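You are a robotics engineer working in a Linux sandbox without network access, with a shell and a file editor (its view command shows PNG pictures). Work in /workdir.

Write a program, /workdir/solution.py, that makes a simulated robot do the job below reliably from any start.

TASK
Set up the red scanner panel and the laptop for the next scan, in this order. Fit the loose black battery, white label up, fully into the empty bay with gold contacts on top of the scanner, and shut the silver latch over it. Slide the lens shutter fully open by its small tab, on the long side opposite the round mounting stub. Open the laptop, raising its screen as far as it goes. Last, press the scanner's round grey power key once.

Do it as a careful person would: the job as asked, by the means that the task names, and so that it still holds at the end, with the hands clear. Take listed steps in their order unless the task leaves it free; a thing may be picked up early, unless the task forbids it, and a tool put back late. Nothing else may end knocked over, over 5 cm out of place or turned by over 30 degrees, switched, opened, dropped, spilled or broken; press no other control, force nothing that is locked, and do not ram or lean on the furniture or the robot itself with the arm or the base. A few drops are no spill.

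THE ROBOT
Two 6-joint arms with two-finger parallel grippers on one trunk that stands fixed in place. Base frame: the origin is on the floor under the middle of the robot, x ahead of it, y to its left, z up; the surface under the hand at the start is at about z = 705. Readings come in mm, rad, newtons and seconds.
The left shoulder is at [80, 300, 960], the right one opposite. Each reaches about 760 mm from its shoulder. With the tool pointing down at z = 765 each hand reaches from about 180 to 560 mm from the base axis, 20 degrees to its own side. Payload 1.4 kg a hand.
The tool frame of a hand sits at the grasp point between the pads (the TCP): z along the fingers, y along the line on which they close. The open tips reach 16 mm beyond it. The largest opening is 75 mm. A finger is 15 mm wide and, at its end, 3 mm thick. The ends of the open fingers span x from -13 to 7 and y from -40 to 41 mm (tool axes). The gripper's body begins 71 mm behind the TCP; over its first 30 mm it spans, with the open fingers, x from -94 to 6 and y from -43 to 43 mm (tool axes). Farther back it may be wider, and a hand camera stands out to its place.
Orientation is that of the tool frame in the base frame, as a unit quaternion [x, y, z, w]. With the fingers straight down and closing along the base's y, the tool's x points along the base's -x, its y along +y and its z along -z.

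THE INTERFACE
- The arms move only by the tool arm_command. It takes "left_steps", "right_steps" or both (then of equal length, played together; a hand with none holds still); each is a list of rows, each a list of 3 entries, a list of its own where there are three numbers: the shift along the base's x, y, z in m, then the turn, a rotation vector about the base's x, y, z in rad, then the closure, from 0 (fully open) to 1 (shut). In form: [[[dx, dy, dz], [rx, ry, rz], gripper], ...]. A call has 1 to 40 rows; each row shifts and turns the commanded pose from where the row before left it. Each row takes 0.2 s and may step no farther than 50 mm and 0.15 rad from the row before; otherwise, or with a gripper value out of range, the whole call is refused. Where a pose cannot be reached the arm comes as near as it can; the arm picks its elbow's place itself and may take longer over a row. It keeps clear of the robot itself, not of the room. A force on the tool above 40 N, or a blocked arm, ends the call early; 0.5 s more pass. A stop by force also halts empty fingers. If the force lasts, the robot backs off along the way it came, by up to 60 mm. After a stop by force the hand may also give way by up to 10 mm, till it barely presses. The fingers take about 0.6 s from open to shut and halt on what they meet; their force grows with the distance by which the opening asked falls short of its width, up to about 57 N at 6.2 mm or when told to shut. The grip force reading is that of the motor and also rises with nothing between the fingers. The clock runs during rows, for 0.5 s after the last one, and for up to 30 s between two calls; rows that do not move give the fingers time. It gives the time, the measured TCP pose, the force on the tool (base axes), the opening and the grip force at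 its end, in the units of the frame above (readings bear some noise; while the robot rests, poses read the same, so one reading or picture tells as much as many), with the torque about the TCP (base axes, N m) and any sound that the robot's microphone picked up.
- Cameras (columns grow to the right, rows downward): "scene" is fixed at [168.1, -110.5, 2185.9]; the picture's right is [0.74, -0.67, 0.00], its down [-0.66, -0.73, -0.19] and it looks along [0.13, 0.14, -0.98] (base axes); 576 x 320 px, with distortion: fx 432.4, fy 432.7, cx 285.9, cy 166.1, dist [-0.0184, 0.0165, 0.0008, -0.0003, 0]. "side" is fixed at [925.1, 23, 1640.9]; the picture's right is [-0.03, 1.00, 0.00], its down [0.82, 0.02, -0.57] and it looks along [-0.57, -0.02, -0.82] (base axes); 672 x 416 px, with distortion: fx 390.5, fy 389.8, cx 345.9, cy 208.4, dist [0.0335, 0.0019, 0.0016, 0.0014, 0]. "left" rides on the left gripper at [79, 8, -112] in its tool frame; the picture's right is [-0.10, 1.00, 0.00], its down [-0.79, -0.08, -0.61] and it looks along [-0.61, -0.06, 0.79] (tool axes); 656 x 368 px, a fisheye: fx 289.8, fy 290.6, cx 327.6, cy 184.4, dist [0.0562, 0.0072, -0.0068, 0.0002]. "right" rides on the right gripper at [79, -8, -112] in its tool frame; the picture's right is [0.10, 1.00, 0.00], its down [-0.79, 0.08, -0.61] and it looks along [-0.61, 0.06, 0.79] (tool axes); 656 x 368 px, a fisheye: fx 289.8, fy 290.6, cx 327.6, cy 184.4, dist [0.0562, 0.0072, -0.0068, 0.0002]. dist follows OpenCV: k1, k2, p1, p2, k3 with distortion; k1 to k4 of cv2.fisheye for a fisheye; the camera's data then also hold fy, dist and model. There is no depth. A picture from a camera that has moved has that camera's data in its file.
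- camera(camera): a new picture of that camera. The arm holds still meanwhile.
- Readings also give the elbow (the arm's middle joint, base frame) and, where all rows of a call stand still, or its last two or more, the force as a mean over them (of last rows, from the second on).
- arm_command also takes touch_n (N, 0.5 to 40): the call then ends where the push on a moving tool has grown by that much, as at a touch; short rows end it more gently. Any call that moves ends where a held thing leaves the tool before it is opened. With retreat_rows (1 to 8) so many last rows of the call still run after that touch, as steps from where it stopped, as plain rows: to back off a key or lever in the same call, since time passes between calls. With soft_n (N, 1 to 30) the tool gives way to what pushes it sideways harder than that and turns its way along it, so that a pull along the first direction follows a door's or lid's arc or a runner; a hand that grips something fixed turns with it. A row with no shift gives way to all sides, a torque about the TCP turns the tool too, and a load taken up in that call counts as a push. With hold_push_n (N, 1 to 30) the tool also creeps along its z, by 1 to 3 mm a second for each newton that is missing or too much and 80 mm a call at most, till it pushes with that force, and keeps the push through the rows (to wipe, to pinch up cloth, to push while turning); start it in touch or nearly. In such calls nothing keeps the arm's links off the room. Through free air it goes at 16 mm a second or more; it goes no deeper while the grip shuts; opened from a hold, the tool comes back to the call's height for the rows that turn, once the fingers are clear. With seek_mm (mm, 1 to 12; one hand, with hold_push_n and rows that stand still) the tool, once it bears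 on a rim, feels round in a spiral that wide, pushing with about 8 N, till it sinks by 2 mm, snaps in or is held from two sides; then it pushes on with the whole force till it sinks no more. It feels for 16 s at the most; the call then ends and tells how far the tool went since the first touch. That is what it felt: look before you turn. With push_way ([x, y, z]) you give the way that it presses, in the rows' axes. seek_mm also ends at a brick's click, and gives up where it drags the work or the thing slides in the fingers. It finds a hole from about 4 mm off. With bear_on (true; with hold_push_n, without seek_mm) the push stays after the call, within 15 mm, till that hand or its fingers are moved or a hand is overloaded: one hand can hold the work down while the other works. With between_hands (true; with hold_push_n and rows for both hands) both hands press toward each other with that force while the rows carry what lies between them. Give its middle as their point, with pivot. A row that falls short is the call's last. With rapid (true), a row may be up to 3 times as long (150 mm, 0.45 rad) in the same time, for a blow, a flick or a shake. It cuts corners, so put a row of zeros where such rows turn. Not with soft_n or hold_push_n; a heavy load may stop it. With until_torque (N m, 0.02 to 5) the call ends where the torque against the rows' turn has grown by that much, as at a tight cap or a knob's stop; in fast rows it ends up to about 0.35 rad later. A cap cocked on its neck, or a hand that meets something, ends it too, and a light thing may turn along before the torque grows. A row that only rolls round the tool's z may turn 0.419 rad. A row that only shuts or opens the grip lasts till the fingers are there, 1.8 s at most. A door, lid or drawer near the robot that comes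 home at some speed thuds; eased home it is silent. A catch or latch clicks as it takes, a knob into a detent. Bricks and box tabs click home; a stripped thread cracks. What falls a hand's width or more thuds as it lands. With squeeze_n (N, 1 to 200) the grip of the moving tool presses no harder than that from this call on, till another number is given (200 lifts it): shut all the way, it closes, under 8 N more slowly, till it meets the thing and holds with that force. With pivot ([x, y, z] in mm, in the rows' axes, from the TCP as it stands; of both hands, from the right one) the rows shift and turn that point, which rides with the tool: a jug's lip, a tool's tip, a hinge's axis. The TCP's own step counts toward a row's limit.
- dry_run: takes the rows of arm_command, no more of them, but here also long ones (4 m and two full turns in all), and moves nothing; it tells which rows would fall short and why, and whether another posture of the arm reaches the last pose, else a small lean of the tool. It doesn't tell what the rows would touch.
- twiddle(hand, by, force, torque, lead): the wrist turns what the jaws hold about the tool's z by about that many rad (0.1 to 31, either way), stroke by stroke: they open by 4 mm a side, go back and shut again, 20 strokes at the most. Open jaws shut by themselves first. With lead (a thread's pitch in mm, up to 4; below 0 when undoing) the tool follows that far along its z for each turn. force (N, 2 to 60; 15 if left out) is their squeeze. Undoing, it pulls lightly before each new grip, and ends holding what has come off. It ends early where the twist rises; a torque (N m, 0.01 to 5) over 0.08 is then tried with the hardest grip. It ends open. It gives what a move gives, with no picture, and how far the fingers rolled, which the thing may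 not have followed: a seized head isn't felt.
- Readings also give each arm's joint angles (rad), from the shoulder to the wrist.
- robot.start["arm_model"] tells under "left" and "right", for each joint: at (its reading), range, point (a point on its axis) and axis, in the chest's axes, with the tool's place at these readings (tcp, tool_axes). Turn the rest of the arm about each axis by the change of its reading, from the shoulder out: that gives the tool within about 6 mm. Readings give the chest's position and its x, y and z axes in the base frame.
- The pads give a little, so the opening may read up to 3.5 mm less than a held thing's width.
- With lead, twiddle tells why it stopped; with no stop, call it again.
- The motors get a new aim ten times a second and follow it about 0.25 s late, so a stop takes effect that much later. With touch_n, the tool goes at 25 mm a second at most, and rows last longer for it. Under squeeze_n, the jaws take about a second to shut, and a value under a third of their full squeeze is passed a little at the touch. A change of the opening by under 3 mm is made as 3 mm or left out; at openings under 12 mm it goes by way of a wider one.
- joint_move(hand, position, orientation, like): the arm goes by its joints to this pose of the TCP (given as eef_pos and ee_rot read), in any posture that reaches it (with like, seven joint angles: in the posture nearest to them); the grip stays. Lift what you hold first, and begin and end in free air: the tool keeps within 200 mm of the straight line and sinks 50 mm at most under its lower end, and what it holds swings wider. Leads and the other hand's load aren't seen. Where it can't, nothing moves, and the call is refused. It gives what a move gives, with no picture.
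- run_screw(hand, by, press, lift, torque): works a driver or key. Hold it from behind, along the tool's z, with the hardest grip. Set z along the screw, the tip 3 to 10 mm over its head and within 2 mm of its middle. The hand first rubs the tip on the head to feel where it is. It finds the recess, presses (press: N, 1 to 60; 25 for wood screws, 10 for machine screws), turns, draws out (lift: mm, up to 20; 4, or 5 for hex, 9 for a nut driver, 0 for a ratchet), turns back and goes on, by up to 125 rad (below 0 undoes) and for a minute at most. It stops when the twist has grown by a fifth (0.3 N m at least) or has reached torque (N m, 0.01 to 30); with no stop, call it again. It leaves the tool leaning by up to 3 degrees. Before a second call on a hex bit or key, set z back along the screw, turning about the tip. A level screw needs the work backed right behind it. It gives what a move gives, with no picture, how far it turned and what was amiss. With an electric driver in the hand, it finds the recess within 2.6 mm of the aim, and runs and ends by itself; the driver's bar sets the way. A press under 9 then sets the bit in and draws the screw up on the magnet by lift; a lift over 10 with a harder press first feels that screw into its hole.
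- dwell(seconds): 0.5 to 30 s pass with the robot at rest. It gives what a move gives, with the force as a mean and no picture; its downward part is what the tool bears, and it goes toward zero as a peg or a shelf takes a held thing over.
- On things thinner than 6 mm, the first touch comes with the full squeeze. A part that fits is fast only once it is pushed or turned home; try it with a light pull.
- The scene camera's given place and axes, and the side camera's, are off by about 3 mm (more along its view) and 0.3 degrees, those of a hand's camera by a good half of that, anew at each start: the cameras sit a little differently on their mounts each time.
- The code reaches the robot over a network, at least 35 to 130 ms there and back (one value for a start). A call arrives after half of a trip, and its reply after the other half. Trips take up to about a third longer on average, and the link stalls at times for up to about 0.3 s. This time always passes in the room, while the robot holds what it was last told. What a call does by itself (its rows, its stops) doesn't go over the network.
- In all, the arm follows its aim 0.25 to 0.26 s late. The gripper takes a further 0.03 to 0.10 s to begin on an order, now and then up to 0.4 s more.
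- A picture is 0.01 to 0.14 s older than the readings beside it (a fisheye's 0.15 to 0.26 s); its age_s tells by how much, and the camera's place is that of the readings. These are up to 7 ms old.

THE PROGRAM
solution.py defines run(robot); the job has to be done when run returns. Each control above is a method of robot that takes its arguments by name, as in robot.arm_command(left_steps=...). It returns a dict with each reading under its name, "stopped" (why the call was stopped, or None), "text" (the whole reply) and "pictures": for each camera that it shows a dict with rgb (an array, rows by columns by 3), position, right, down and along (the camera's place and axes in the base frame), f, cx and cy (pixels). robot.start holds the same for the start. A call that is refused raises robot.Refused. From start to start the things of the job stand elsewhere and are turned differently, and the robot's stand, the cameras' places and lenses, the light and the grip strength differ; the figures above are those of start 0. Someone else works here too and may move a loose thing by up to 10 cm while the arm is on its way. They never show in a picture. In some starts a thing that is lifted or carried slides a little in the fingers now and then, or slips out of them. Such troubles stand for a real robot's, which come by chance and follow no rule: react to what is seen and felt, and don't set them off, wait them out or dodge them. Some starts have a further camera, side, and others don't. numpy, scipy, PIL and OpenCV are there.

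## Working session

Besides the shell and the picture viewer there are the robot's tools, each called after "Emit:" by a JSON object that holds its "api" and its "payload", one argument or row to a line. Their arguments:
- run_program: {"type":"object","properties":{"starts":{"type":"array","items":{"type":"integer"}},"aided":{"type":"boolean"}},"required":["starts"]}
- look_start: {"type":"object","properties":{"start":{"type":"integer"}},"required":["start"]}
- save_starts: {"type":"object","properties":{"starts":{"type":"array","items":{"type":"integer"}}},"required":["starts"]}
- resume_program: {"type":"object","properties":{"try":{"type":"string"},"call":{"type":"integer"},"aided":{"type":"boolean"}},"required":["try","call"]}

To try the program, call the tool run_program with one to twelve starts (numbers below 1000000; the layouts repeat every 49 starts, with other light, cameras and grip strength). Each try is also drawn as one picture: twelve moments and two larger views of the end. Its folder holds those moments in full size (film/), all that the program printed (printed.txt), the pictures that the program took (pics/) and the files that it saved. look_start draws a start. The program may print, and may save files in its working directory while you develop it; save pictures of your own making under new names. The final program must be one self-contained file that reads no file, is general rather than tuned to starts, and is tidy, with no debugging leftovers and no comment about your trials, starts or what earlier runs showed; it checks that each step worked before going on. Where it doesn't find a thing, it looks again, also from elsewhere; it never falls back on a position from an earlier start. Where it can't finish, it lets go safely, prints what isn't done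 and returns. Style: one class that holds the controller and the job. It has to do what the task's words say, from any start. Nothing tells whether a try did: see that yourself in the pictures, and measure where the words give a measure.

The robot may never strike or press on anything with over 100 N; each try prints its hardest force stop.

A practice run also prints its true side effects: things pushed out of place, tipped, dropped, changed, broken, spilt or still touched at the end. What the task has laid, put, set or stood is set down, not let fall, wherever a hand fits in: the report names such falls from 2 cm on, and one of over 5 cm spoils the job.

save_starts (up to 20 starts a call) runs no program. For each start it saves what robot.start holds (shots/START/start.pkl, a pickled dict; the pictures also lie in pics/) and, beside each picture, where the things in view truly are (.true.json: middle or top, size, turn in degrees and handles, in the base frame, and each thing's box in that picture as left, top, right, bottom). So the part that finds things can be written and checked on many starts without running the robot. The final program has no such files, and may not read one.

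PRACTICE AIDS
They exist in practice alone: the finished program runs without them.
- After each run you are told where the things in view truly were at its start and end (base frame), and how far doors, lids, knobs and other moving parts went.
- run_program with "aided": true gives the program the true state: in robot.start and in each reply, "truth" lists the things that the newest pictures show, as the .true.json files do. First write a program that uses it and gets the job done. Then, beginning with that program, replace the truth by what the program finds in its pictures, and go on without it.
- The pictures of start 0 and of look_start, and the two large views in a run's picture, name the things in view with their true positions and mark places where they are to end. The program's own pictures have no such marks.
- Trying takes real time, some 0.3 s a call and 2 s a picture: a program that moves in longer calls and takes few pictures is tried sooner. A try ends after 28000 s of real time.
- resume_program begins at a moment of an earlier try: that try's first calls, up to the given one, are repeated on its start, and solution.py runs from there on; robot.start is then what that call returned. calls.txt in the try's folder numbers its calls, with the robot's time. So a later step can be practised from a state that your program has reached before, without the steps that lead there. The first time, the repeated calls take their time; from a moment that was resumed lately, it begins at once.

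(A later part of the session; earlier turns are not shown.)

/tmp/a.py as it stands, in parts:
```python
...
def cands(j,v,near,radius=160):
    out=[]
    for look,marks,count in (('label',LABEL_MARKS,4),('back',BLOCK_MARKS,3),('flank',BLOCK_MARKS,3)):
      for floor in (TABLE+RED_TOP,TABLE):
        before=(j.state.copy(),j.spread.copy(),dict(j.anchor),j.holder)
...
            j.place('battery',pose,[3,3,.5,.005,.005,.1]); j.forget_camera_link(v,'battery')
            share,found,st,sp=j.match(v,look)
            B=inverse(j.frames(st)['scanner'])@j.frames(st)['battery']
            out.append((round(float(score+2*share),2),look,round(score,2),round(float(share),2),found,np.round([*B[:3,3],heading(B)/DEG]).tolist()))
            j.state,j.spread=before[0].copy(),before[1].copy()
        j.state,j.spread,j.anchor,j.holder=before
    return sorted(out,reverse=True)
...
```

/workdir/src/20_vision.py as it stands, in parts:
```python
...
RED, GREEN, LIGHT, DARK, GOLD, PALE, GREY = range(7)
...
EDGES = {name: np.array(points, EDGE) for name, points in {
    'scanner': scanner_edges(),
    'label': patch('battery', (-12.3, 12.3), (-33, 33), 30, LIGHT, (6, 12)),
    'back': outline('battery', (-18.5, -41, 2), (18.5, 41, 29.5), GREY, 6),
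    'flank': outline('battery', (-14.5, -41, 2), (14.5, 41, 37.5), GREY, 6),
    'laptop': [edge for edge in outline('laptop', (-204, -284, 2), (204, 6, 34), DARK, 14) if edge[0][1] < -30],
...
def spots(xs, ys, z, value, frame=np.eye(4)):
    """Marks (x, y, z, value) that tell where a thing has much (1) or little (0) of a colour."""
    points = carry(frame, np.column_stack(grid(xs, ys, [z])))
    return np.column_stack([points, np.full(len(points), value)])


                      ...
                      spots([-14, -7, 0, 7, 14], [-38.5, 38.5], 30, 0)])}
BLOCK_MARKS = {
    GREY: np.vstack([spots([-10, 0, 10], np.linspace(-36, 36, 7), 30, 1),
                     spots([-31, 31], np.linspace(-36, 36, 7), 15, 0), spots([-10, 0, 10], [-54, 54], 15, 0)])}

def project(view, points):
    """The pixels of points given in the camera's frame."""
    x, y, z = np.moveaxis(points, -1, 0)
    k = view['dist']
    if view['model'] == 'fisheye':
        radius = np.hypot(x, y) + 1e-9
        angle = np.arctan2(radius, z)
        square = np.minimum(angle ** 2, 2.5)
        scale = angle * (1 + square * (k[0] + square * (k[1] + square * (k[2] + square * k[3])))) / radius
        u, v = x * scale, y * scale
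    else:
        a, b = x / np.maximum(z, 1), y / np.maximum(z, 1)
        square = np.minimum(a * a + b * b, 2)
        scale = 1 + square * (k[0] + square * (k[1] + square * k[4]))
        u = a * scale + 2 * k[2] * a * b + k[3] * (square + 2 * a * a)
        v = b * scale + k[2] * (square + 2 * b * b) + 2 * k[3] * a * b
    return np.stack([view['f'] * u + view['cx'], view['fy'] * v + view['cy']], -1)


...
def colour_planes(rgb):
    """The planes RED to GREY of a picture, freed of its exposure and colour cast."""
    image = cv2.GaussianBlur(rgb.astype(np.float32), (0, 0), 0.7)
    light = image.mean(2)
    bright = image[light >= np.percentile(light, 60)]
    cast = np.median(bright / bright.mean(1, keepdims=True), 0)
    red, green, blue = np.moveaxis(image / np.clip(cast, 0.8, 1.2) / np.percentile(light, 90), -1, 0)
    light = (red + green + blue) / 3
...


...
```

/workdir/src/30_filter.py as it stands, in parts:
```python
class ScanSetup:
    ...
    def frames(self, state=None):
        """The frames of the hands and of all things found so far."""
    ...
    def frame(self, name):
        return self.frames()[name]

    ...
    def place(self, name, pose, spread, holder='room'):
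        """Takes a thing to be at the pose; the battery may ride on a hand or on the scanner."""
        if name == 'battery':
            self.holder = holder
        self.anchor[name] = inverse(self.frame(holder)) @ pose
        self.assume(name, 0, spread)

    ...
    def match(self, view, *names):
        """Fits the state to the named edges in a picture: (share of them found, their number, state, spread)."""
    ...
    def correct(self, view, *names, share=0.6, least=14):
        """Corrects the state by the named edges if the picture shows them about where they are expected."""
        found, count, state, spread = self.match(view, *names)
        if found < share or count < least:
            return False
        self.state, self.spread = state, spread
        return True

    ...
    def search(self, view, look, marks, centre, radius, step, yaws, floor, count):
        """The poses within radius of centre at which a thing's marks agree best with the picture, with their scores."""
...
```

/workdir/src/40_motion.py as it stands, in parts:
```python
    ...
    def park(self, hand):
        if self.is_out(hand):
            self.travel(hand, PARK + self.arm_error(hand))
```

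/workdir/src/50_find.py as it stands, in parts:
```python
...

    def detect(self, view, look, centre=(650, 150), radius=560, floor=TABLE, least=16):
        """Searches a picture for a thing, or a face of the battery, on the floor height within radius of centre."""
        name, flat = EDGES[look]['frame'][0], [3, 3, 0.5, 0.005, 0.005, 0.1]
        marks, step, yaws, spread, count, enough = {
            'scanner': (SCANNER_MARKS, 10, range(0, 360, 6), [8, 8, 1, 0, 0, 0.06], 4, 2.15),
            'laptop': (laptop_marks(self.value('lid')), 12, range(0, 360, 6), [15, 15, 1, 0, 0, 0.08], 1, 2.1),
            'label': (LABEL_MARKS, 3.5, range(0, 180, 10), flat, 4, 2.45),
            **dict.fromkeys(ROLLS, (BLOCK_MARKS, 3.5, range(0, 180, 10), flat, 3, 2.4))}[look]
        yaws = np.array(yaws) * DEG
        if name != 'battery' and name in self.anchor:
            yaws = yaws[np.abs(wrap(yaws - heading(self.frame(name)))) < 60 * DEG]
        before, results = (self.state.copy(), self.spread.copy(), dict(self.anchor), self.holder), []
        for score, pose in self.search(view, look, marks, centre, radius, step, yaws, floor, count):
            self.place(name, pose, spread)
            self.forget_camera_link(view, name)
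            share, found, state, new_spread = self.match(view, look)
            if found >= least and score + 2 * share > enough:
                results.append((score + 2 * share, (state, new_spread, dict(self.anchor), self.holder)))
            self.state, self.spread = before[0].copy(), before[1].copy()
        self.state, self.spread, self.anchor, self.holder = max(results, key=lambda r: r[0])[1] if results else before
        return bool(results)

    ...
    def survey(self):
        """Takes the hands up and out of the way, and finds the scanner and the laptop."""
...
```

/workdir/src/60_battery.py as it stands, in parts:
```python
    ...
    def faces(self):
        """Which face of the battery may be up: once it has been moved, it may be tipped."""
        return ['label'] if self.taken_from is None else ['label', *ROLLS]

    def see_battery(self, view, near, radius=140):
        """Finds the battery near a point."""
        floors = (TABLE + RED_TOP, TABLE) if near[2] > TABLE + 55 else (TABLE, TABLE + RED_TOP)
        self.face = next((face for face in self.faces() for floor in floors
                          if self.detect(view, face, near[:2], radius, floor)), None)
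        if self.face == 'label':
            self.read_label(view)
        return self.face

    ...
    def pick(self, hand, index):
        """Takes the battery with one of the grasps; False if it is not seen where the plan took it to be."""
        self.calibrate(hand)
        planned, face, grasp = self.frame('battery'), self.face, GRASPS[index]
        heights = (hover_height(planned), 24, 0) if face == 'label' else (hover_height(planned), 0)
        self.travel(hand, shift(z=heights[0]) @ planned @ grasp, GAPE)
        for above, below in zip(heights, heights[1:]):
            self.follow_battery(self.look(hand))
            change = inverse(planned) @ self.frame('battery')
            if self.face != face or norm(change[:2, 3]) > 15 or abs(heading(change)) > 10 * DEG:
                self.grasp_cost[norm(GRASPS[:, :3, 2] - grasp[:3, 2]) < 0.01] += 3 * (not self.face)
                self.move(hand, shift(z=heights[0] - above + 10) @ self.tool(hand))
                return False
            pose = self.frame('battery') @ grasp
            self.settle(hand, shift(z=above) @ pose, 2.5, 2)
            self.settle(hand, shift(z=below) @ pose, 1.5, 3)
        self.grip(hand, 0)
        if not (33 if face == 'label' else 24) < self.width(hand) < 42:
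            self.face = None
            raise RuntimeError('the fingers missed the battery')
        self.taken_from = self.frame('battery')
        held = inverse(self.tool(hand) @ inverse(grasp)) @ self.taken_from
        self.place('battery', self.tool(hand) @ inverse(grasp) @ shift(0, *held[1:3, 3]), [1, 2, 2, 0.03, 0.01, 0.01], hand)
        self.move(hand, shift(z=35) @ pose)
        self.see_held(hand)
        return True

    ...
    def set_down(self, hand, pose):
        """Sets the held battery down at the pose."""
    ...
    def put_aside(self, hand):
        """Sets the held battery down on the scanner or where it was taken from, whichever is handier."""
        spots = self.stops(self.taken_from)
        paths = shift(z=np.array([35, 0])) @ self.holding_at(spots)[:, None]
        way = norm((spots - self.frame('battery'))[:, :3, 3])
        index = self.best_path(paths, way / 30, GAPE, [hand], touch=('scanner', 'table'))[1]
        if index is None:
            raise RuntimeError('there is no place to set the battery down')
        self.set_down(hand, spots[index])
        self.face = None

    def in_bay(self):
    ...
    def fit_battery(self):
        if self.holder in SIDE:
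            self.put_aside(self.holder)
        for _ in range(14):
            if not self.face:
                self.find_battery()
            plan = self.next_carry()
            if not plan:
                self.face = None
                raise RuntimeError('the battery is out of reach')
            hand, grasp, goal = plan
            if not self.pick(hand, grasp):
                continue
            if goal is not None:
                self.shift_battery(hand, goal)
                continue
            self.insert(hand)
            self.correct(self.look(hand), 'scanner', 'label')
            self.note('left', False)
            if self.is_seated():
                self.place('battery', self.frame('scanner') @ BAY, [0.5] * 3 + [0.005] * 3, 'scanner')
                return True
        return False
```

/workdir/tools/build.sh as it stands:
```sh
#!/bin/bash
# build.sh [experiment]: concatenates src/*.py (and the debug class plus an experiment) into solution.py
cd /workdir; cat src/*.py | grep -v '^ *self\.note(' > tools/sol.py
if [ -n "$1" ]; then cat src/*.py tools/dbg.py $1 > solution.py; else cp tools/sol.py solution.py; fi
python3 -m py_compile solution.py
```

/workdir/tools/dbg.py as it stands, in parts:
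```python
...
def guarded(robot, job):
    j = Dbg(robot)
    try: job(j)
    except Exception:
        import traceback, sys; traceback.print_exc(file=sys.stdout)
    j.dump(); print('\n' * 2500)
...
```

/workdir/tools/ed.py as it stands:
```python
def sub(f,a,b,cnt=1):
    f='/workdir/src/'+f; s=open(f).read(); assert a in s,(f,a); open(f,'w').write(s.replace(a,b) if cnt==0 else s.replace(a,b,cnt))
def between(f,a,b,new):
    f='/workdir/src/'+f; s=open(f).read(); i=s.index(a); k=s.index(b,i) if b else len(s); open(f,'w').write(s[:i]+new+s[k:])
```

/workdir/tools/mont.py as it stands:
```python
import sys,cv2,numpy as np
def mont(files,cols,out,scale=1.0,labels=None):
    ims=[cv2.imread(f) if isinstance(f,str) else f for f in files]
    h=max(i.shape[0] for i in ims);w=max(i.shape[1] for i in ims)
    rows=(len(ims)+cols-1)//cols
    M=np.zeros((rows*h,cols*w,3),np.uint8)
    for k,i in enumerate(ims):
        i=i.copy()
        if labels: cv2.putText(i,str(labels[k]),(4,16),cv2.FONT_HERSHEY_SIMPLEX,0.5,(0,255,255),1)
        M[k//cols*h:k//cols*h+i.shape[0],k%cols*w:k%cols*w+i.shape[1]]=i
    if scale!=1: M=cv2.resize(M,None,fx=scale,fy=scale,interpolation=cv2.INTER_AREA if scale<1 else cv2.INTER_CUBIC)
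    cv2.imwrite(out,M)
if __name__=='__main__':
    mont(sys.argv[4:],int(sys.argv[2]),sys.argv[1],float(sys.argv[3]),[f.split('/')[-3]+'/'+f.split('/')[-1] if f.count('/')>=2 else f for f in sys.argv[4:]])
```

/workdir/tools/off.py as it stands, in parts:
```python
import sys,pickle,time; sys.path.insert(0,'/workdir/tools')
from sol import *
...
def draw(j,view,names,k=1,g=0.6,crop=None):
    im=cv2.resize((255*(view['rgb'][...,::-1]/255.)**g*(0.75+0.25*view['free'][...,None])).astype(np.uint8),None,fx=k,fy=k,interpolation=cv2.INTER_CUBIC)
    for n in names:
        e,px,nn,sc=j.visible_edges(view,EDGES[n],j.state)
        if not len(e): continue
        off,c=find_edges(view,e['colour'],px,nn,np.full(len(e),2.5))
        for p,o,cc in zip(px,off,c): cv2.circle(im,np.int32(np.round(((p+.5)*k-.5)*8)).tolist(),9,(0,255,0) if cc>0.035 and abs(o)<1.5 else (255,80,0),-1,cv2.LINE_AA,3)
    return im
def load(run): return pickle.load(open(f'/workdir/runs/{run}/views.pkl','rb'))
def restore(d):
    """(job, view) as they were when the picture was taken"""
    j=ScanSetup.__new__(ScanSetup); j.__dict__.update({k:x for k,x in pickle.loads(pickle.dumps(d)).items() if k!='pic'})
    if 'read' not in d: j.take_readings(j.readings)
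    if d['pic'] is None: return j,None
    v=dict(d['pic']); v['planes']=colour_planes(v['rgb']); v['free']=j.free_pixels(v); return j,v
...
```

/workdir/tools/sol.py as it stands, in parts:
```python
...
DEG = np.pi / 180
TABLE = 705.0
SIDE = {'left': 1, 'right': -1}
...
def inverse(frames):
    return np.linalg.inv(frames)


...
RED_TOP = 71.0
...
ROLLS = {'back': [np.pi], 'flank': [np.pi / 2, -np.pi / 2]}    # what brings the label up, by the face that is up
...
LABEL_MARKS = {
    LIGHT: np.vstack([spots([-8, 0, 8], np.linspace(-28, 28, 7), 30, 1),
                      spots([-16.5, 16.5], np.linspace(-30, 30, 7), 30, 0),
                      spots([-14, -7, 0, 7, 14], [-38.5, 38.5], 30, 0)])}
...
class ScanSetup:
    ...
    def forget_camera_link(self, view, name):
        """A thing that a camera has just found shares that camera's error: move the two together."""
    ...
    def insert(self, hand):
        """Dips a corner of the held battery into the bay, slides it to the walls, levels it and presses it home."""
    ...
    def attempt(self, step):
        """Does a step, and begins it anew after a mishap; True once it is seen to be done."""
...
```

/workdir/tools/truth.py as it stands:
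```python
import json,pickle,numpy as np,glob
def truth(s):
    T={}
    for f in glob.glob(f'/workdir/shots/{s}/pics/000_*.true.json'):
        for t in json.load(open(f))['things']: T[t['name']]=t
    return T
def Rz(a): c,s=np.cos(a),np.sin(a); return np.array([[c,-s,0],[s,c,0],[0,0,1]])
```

```bash
cd /workdir && cat > /tmp/e.py <<'E'
import sys; sys.path.insert(0,'/workdir/tools')
from ed import *
between('20_vision.py',"BLOCK_MARKS = {","\n\ndef project(",'''

def block_marks(half_width, height):
    """Marks of a tipped battery; they spare the middle of its ends, where the contacts may shine."""
    along = np.linspace(-36, 36, 7)
    return {GREY: np.vstack([spots(np.array([-0.8, 0.8]) * half_width, along, height, 1),
                             spots([-5, 5], along[2:-2], height, 1),
                             spots([-half_width - 12, half_width + 12], along, height / 2, 0),
                             spots([-12, -4, 4, 12], [-52, 52], height / 2, 0)])}
''')
sub('50_find.py',"""            **dict.fromkeys(ROLLS, (BLOCK_MARKS, 3.5, range(0, 180, 10), flat, 3, 2.4))}[look]""",
"""            'back': (block_marks(19, 30), 3.5, range(0, 180, 10), flat, 3, 2.4),
            'flank': (block_marks(15, 38), 3.5, range(0, 180, 10), flat, 3, 2.4)}[look]""")
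E
python3 /tmp/e.py; tools/build.sh; sed -i "s/('back',BLOCK_MARKS,3),('flank',BLOCK_MARKS,3)/('back',block_marks(19,30),3),('flank',block_marks(15,38),3)/" /tmp/a.py; sed -i 's/\[:4\]/[:3]/' /tmp/a.py; tools/py < /tmp/a.py
```

```text
048_start0 15 right None 137.1
     (2.75, 'back', 0.75, 1.0, 38, [27.0, -104.0, 71.0, 178.0])
     (2.46, 'label', 0.8, 0.83, 30, [83.0, -204.0, -0.0, 78.0])
     (2.08, 'label', 0.74, 0.67, 24, [122.0, -212.0, -0.0, 78.0])
048_start17 15 left None 92.4
     (1.78, 'back', 0.78, 0.5, 19, [74.0, -111.0, 71.0, -179.0])
     (1.63, 'flank', 0.72, 0.46, 16, [68.0, -118.0, 71.0, -175.0])
     (1.54, 'label', 0.59, 0.47, 17, [-55.0, -80.0, 71.0, -180.0])
048_start17 18 right None 104.7
     (2.85, 'back', 0.85, 1.0, 30, [69.0, -102.0, 71.0, 0.0])
     (2.8, 'back', 0.86, 0.97, 29, [69.0, -102.0, 71.0, -179.0])
     (2.29, 'flank', 0.84, 0.72, 21, [71.0, -102.0, 71.0, -0.0])
048_start20 15 right None 115.7
     (2.07, 'flank', 0.79, 0.64, 14, [205.0, 84.0, 1.0, -155.0])
     (2.02, 'flank', 0.79, 0.62, 13, [134.0, 150.0, 1.0, -156.0])
     (1.99, 'back', 0.67, 0.66, 25, [67.0, 80.0, 72.0, -1.0])
048_start20 16 right flank 120.6
     (2.79, 'back', 0.88, 0.96, 44, [68.0, 94.0, 71.0, -1.0])
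     (2.51, 'back', 0.68, 0.91, 42, [67.0, 94.0, 72.0, 180.0])
     (1.82, 'flank', 0.72, 0.55, 22, [64.0, 94.0, 72.0, -3.0])
048_start20 17 right None 123.4
     (2.73, 'back', 0.91, 0.91, 42, [68.0, 95.0, 71.0, -1.0])
     (2.51, 'back', 0.68, 0.91, 42, [68.0, 95.0, 72.0, 180.0])
     (1.93, 'label', 0.59, 0.67, 24, [-47.0, 108.0, 72.0, -0.0])
048_start14 15 right None 102.0
     (2.1, 'label', 0.68, 0.71, 17, [-35.0, 81.0, 71.0, -179.0])
     (1.98, 'label', 0.57, 0.71, 12, [144.0, 111.0, 0.0, 179.0])
     (1.76, 'label', 0.65, 0.56, 15, [178.0, 6.0, 0.0, -178.0])
048_start14 19 left None 114.4
     (2.8, 'back', 0.8, 1.0, 26, [69.0, -36.0, 71.0, 180.0])
     (2.27, 'label', 0.63, 0.82, 14, [101.0, 16.0, 71.0, -94.0])
     (2.25, 'back', 0.69, 0.78, 18, [69.0, -19.0, 71.0, 180.0])
048_start14 20 right back 125.6
     (2.03, 'back', 0.73, 0.65, 30, [69.0, -25.0, 71.0, 179.0])
     (1.67, 'back', 0.7, 0.48, 14, [196.0, -106.0, 0.0, -174.0])
     (1.65, 'flank', 0.78, 0.43, 13, [194.0, -106.0, 0.0, -133.0])
```

```bash
cd /workdir && cat > /tmp/b.py <<'E'
from off import *
ims=[]
for run,i in (('048_start17',15),('048_start20',15),('048_start14',15),('048_start14',20)):
    V=load(run); j,v=restore(V[i]); print(j.correct(v,'scanner'))
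    score,pose=j.search(v,'back',block_marks(19,30),j.frame('scanner')[:2,3],220,3.5,np.arange(0,180,10)*DEG,TABLE+71,1)[0]
    j.place('battery',pose,[3,3,.5,.005,.005,.1])
    im=draw(j,v,['scanner','back'],k=2)
    for sp in (3,6,9):
        j.place('battery',pose,[3,sp,.5,.005,.005,.1]); j.forget_camera_link(v,'battery'); m=j.match(v,'back'); print(run,sp,score,m[:2],np.round((inverse(j.frames(m[2])['scanner'])@j.frames(m[2])['battery'])[:3,3]))
    ims.append(im[:, 300:1000])
cv2.imwrite('/workdir/v/a.png',np.vstack([np.hstack(ims[:2]),np.hstack(ims[2:])]))
E
tools/py < /tmp/b.py
```

```text
True
048_start17 3 0.7821890711784363 (np.float64(0.5), 19) [  74. -111.   71.]
048_start17 6 0.7821890711784363 (np.float64(0.8260869565217391), 38) [  66. -103.   71.]
048_start17 9 0.7821890711784363 (np.float64(0.8043478260869565), 37) [  66. -103.   71.]
True
048_start20 3 0.7001573443412781 (np.float64(0.48717948717948717), 19) [ 46. 133.  72.]
048_start20 6 0.7001573443412781 (np.float64(0.48717948717948717), 19) [ 46. 133.  72.]
048_start20 9 0.7001573443412781 (np.float64(0.48717948717948717), 19) [ 46. 133.  72.]
True
048_start14 3 0.7186471819877625 (np.float64(0.15), 6) [101.  -4.  71.]
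048_start14 6 0.7186471819877625 (np.float64(0.2), 8) [102.  -1.  71.]
048_start14 9 0.7186471819877625 (np.float64(0.175), 7) [101.  -3.  71.]
True
048_start14 3 0.7834124565124512 (np.float64(0.4166666666666667), 15) [ 71. -21.  71.]
048_start14 6 0.7834124565124512 (np.float64(0.34146341463414637), 14) [ 77. -27.  71.]
048_start14 9 0.7834124565124512 (np.float64(0.45), 18) [ 75. -21.  71.]
```

View /workdir/v/a.png

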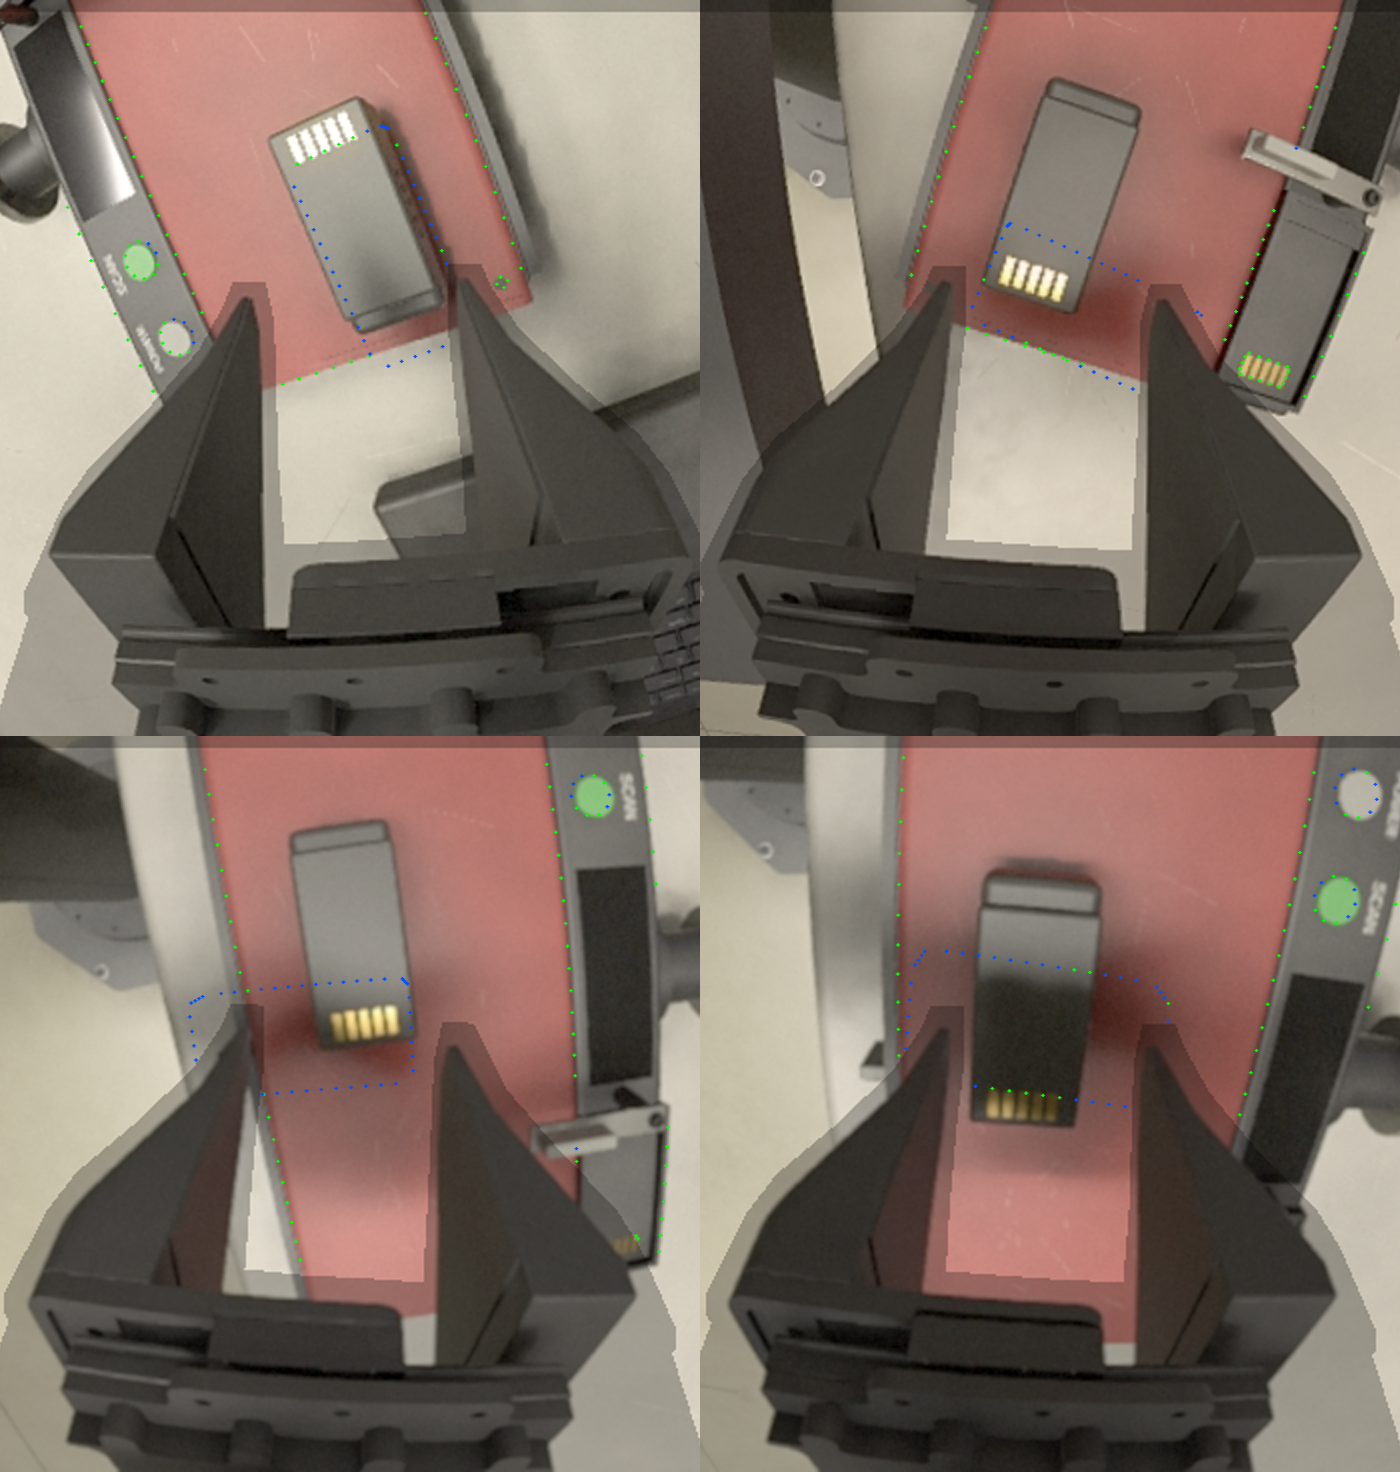

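```bash
cd /workdir && cat > /tmp/e.py <<'E'
import sys; sys.path.insert(0,'/workdir/tools')
from ed import *
sub('20_vision.py',"""    return [np.float32(plane) for plane in (red - green, green - red, light, -light, red - blue, green - red, -red)]""",
"""    return np.float32([red - green, green - red, light, -light, red - blue, green - red, 1.5 * green - 2 * red])""")
sub('50_find.py',"""    name, flat = EDGES[look]['frame'][0], [3, 3, 0.5, 0.005, 0.005, 0.1]""","""    name, flat = EDGES[look]['frame'][0], [3, 3 if look == 'label' else 5, 0.5, 0.005, 0.005, 0.1]""")
E
python3 /tmp/e.py; tools/build.sh; sed -i 's/\[3,3,.5,/[3,3 if look=="label" else 5,.5,/' /tmp/a.py; tools/py < /tmp/a.py; grep -l "slipped" runs/*/printed.txt
```

```text
048_start0 15 right None 137.1
     (2.94, 'back', 0.94, 1.0, 38, [27.0, -104.0, 71.0, 178.0])
     (2.46, 'label', 0.8, 0.83, 30, [83.0, -204.0, -0.0, 78.0])
     (2.08, 'label', 0.74, 0.67, 24, [122.0, -212.0, -0.0, 78.0])
048_start17 15 left None 92.4
     (2.3, 'back', 0.91, 0.7, 32, [66.0, -103.0, 71.0, -179.0])
     (2.29, 'back', 0.9, 0.7, 32, [66.0, -103.0, 71.0, 1.0])
     (2.21, 'back', 0.82, 0.7, 32, [66.0, -103.0, 71.0, -179.0])
048_start17 18 right None 104.7
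     (2.97, 'back', 0.97, 1.0, 30, [69.0, -102.0, 71.0, -179.0])
     (2.95, 'back', 0.95, 1.0, 30, [69.0, -102.0, 71.0, 0.0])
     (2.41, 'flank', 0.96, 0.72, 21, [71.0, -102.0, 71.0, -180.0])
048_start20 15 right None 115.7
     (2.91, 'back', 0.91, 1.0, 38, [67.0, 95.0, 72.0, -0.0])
     (2.73, 'back', 0.73, 1.0, 38, [67.0, 95.0, 72.0, -180.0])
     (2.64, 'back', 0.64, 1.0, 38, [67.0, 94.0, 72.0, -0.0])
048_start20 16 right flank 120.6
     (2.85, 'back', 0.93, 0.96, 44, [68.0, 94.0, 71.0, -1.0])
     (2.49, 'back', 0.67, 0.91, 42, [67.0, 94.0, 71.0, 180.0])
     (2.45, 'back', 0.54, 0.96, 44, [68.0, 94.0, 71.0, -1.0])
048_start20 17 right None 123.4
     (2.77, 'back', 0.95, 0.91, 42, [68.0, 95.0, 71.0, -1.0])
     (2.55, 'back', 0.72, 0.91, 42, [68.0, 95.0, 71.0, 180.0])
     (1.93, 'label', 0.59, 0.67, 24, [-47.0, 108.0, 72.0, -0.0])
048_start14 15 right None 102.0
     (2.83, 'back', 0.83, 1.0, 38, [69.0, -34.0, 71.0, 179.0])
     (2.62, 'back', 0.62, 1.0, 38, [69.0, -35.0, 71.0, 180.0])
     (2.1, 'label', 0.68, 0.71, 17, [-35.0, 81.0, 71.0, -179.0])
048_start14 19 left None 114.4
     (2.71, 'back', 0.71, 1.0, 26, [69.0, -35.0, 71.0, 178.0])
     (2.46, 'back', 0.82, 0.82, 18, [69.0, -21.0, 71.0, 180.0])
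     (2.27, 'label', 0.63, 0.82, 14, [101.0, 16.0, 71.0, -94.0])
048_start14 20 right back 125.6
     (2.56, 'back', 0.82, 0.87, 40, [69.0, -34.0, 71.0, 179.0])
     (1.6, 'flank', 0.82, 0.39, 17, [70.0, -41.0, 71.0, 175.0])
     (1.6, 'back', 0.7, 0.45, 13, [196.0, -106.0, 0.0, -174.0])
runs/021_start47/printed.txt
runs/026_start10/printed.txt
runs/026_start18/printed.txt
runs/027_start66/printed.txt
runs/028_start127/printed.txt
runs/040_start213/printed.txt
runs/040_start232/printed.txt
runs/041_start232/printed.txt
runs/047_start0/printed.txt
```

```bash
cd /workdir && cat > /tmp/c.py <<'E'
from off import *
import glob, multiprocessing as mp
def cands(j,v,near,radius=160):
    out={}
    for look,marks,count in (('label',LABEL_MARKS,4),('back',block_marks(19,30),3),('flank',block_marks(15,38),3)):
      for floor in (TABLE+RED_TOP,TABLE):
        before=(j.state.copy(),j.spread.copy(),dict(j.anchor),j.holder)
        for score,pose in j.search(v,look,marks,near,radius,3.5,np.arange(0,180,10)*DEG,floor,count):
            j.place('battery',pose,[3,3 if look=='label' else 5,.5,.005,.005,.1]); j.forget_camera_link(v,'battery')
            share,found,st,sp=j.match(v,look)
            B=j.frames(st)['battery']
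            if found>=16: out[look]=max(out.get(look,(0,)),(round(float(score+2*share),2),found,np.round(B[:3,3]).astype(int).tolist()))
            j.state,j.spread=before[0].copy(),before[1].copy()
        j.state,j.spread,j.anchor,j.holder=before
    return out
def one(run):
    V=load(run); o=[]
    idx=[i for i,d in enumerate(V) if d['pic'] is not None and d['pic']['name'] in SIDE and 'battery' in d['anchor'] and d['holder']=='room' and 'fit the battery' not in d['done']]
    if '232' not in run: idx=idx[:2]
    for i in idx[:14]:
        j,v=restore(V[i]); j.correct(v,'scanner'); c=cands(j,v,j.frame('battery')[:2,3])
        o.append('%s %d %s %s'%(run,i,getattr(j,'face',None),'  '.join('%s %s'%(k[0],x) for k,x in c.items())))
    return o
runs=[r.split('/')[-1] for r in sorted(glob.glob('/workdir/runs/042_*'))]+['040_start232','041_start232']
with mp.Pool(4) as p:
    for o in p.map(one,runs): print('\n'.join(o))
E
nproc; cp /tmp/c.py tools/c_tmp.py; cd tools && OMP_NUM_THREADS=1 python3 c_tmp.py; rm c_tmp.py
```

```text
2
042_start248 6 None l (2.9, 36, [493, 137, 705])  b (1.54, 19, [477, 157, 705])  f (1.39, 16, [533, 157, 705])
042_start248 7 label l (2.88, 36, [493, 150, 705])  b (1.7, 21, [368, 247, 705])
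042_start255 6 None l (2.96, 36, [289, 190, 705])
042_start255 7 label 
042_start257 6 None l (2.97, 36, [295, 249, 705])
042_start257 7 label l (2.94, 36, [297, 250, 705])  b (1.61, 20, [296, 221, 705])
042_start262 6 None l (2.93, 36, [347, -152, 705])
042_start262 7 label 
042_start265 6 None l (2.97, 36, [305, 200, 705])
042_start265 7 label 
042_start269 6 None l (2.95, 36, [217, 284, 705])  b (1.75, 16, [195, 263, 705])
042_start269 7 label l (2.91, 33, [220, 289, 705])
042_start283 6 None l (2.97, 36, [294, 193, 705])  b (1.4, 18, [150, 134, 705])
042_start283 7 label l (2.5, 19, [354, 55, 776])  f (1.15, 16, [459, 99, 776])
042_start285 6 None l (2.93, 36, [302, 201, 705])  b (1.57, 20, [143, 132, 705])
042_start285 7 label l (2.95, 36, [304, 201, 705])  b (1.54, 19, [305, 172, 705])  f (1.69, 17, [306, 170, 705])
042_start293 6 None l (2.94, 36, [304, 202, 705])
042_start293 7 label 
040_start232 6 None l (2.95, 36, [352, -153, 705])
040_start232 7 None 
040_start232 8 None l (2.92, 36, [351, -149, 705])  b (1.6, 19, [351, -110, 705])
040_start232 9 None l (2.92, 36, [353, -150, 705])  b (1.61, 18, [353, -114, 705])
040_start232 15 None l (2.27, 24, [616, -190, 776])  b (2.84, 32, [357, -73, 705])  f (2.25, 21, [361, -75, 705])
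040_start232 18 None 
040_start232 19 None 
040_start232 20 None 
040_start232 21 None 
040_start232 22 None 
040_start232 23 None 
040_start232 24 None 
040_start232 25 None 
040_start232 26 None 
041_start232 0 None l (2.51, 28, [616, -187, 776])  b (2.84, 31, [357, -71, 705])  f (2.24, 21, [361, -73, 705])
041_start232 1 block b (2.38, 37, [360, -68, 705])  f (1.59, 19, [360, -72, 705])
041_start232 2 block b (2.19, 34, [360, -70, 705])
041_start232 5 block b (2.63, 36, [358, -74, 705])
041_start232 6 block l (1.74, 21, [362, -70, 705])  b (1.93, 25, [350, -60, 705])
041_start232 7 None l (1.67, 20, [353, -75, 705])  b (2.69, 38, [357, -72, 705])
041_start232 10 None b (2.78, 38, [356, -72, 705])
041_start232 11 None b (2.64, 35, [356, -73, 705])  f (1.93, 20, [359, -73, 705])
041_start232 12 None l (1.0, 18, [184, -205, 776])  b (2.66, 39, [354, -70, 705])
041_start232 13 None 
041_start232 14 None 
041_start232 15 None b (2.81, 45, [356, -72, 705])  f (2.19, 28, [359, -70, 705])
041_start232 16 block b (2.8, 38, [356, -69, 705])  f (1.76, 17, [359, -66, 705])
041_start232 17 block b (2.75, 38, [357, -71, 705])  f (1.67, 17, [359, -67, 705])
```

```bash
cd /workdir && cat > /tmp/e.py <<'E'
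import sys; sys.path.insert(0,'/workdir/tools')
from ed import *
sub('50_find.py',"floor=TABLE, least=16):","floor=TABLE, least=16, strict=0.0):")
sub('50_find.py',"score + 2 * share > enough:","score + 2 * share > enough + strict:")
sub('60_battery.py','''        """Finds the battery near a point."""''','''        """Finds the battery near a point; a sure match of any face goes before a doubtful one."""''')
sub('60_battery.py',"""next((face for face in self.faces() for floor in floors
                          if self.detect(view, face, near[:2], radius, floor)), None)""","""next((face for strict in (0.25, 0) for face in self.faces() for floor in floors
                          if self.detect(view, face, near[:2], radius, floor, strict=strict)), None)""")
sub('60_battery.py',"""            self.face = None
            raise RuntimeError('the fingers missed""","""            raise RuntimeError('the fingers missed""")
sub('60_battery.py',"""                self.face = None
                raise RuntimeError('the battery is out of reach')""","""                raise RuntimeError('the battery is out of reach')""")
sub('40_motion.py',"""                self.face = None
                raise""","""                raise""")
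sub('60_battery.py',"""        self.set_down(hand, spots[index])
        self.face = None
""","""        self.set_down(hand, spots[index])
""")
sub('60_battery.py',"""            self.put_aside(self.holder)
        for _ in range(14):""","""            self.put_aside(self.holder)
        self.face = None
        for _ in range(14):""")
E
python3 /tmp/e.py; sed -n 1,20p exp/e19.py; cat > exp/e19.py <<'E'
def run(robot): guarded(robot, job)
def job(j):
    j.survey(); real = j.find_battery
    def once():
        real(); j.face = 'back'; j.find_battery = real
    j.find_battery = once
    print('RESULT', j.attempt(j.fit_battery))
    for h in SIDE: j.park(h)
    j.look('scene')
E
tools/build.sh exp/all.py; python3 -c "
for l in (18,34,36,8,29,47,27,14,39,33,1,5): print(l, [l+49*k for k in (6,7,8)])"
```

```text
def run(robot): guarded(robot, job)
def job(j):
    j.survey(); j.find_battery(); j.face = 'back'
    print('RESULT', j.attempt(j.fit_battery))
    for h in SIDE: j.park(h)
    j.look('scene')
18 [312, 361, 410]
34 [328, 377, 426]
36 [330, 379, 428]
8 [302, 351, 400]
29 [323, 372, 421]
47 [341, 390, 439]
27 [321, 370, 419]
14 [308, 357, 406]
39 [333, 382, 431]
33 [327, 376, 425]
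1 [295, 344, 393]
5 [299, 348, 397]
```

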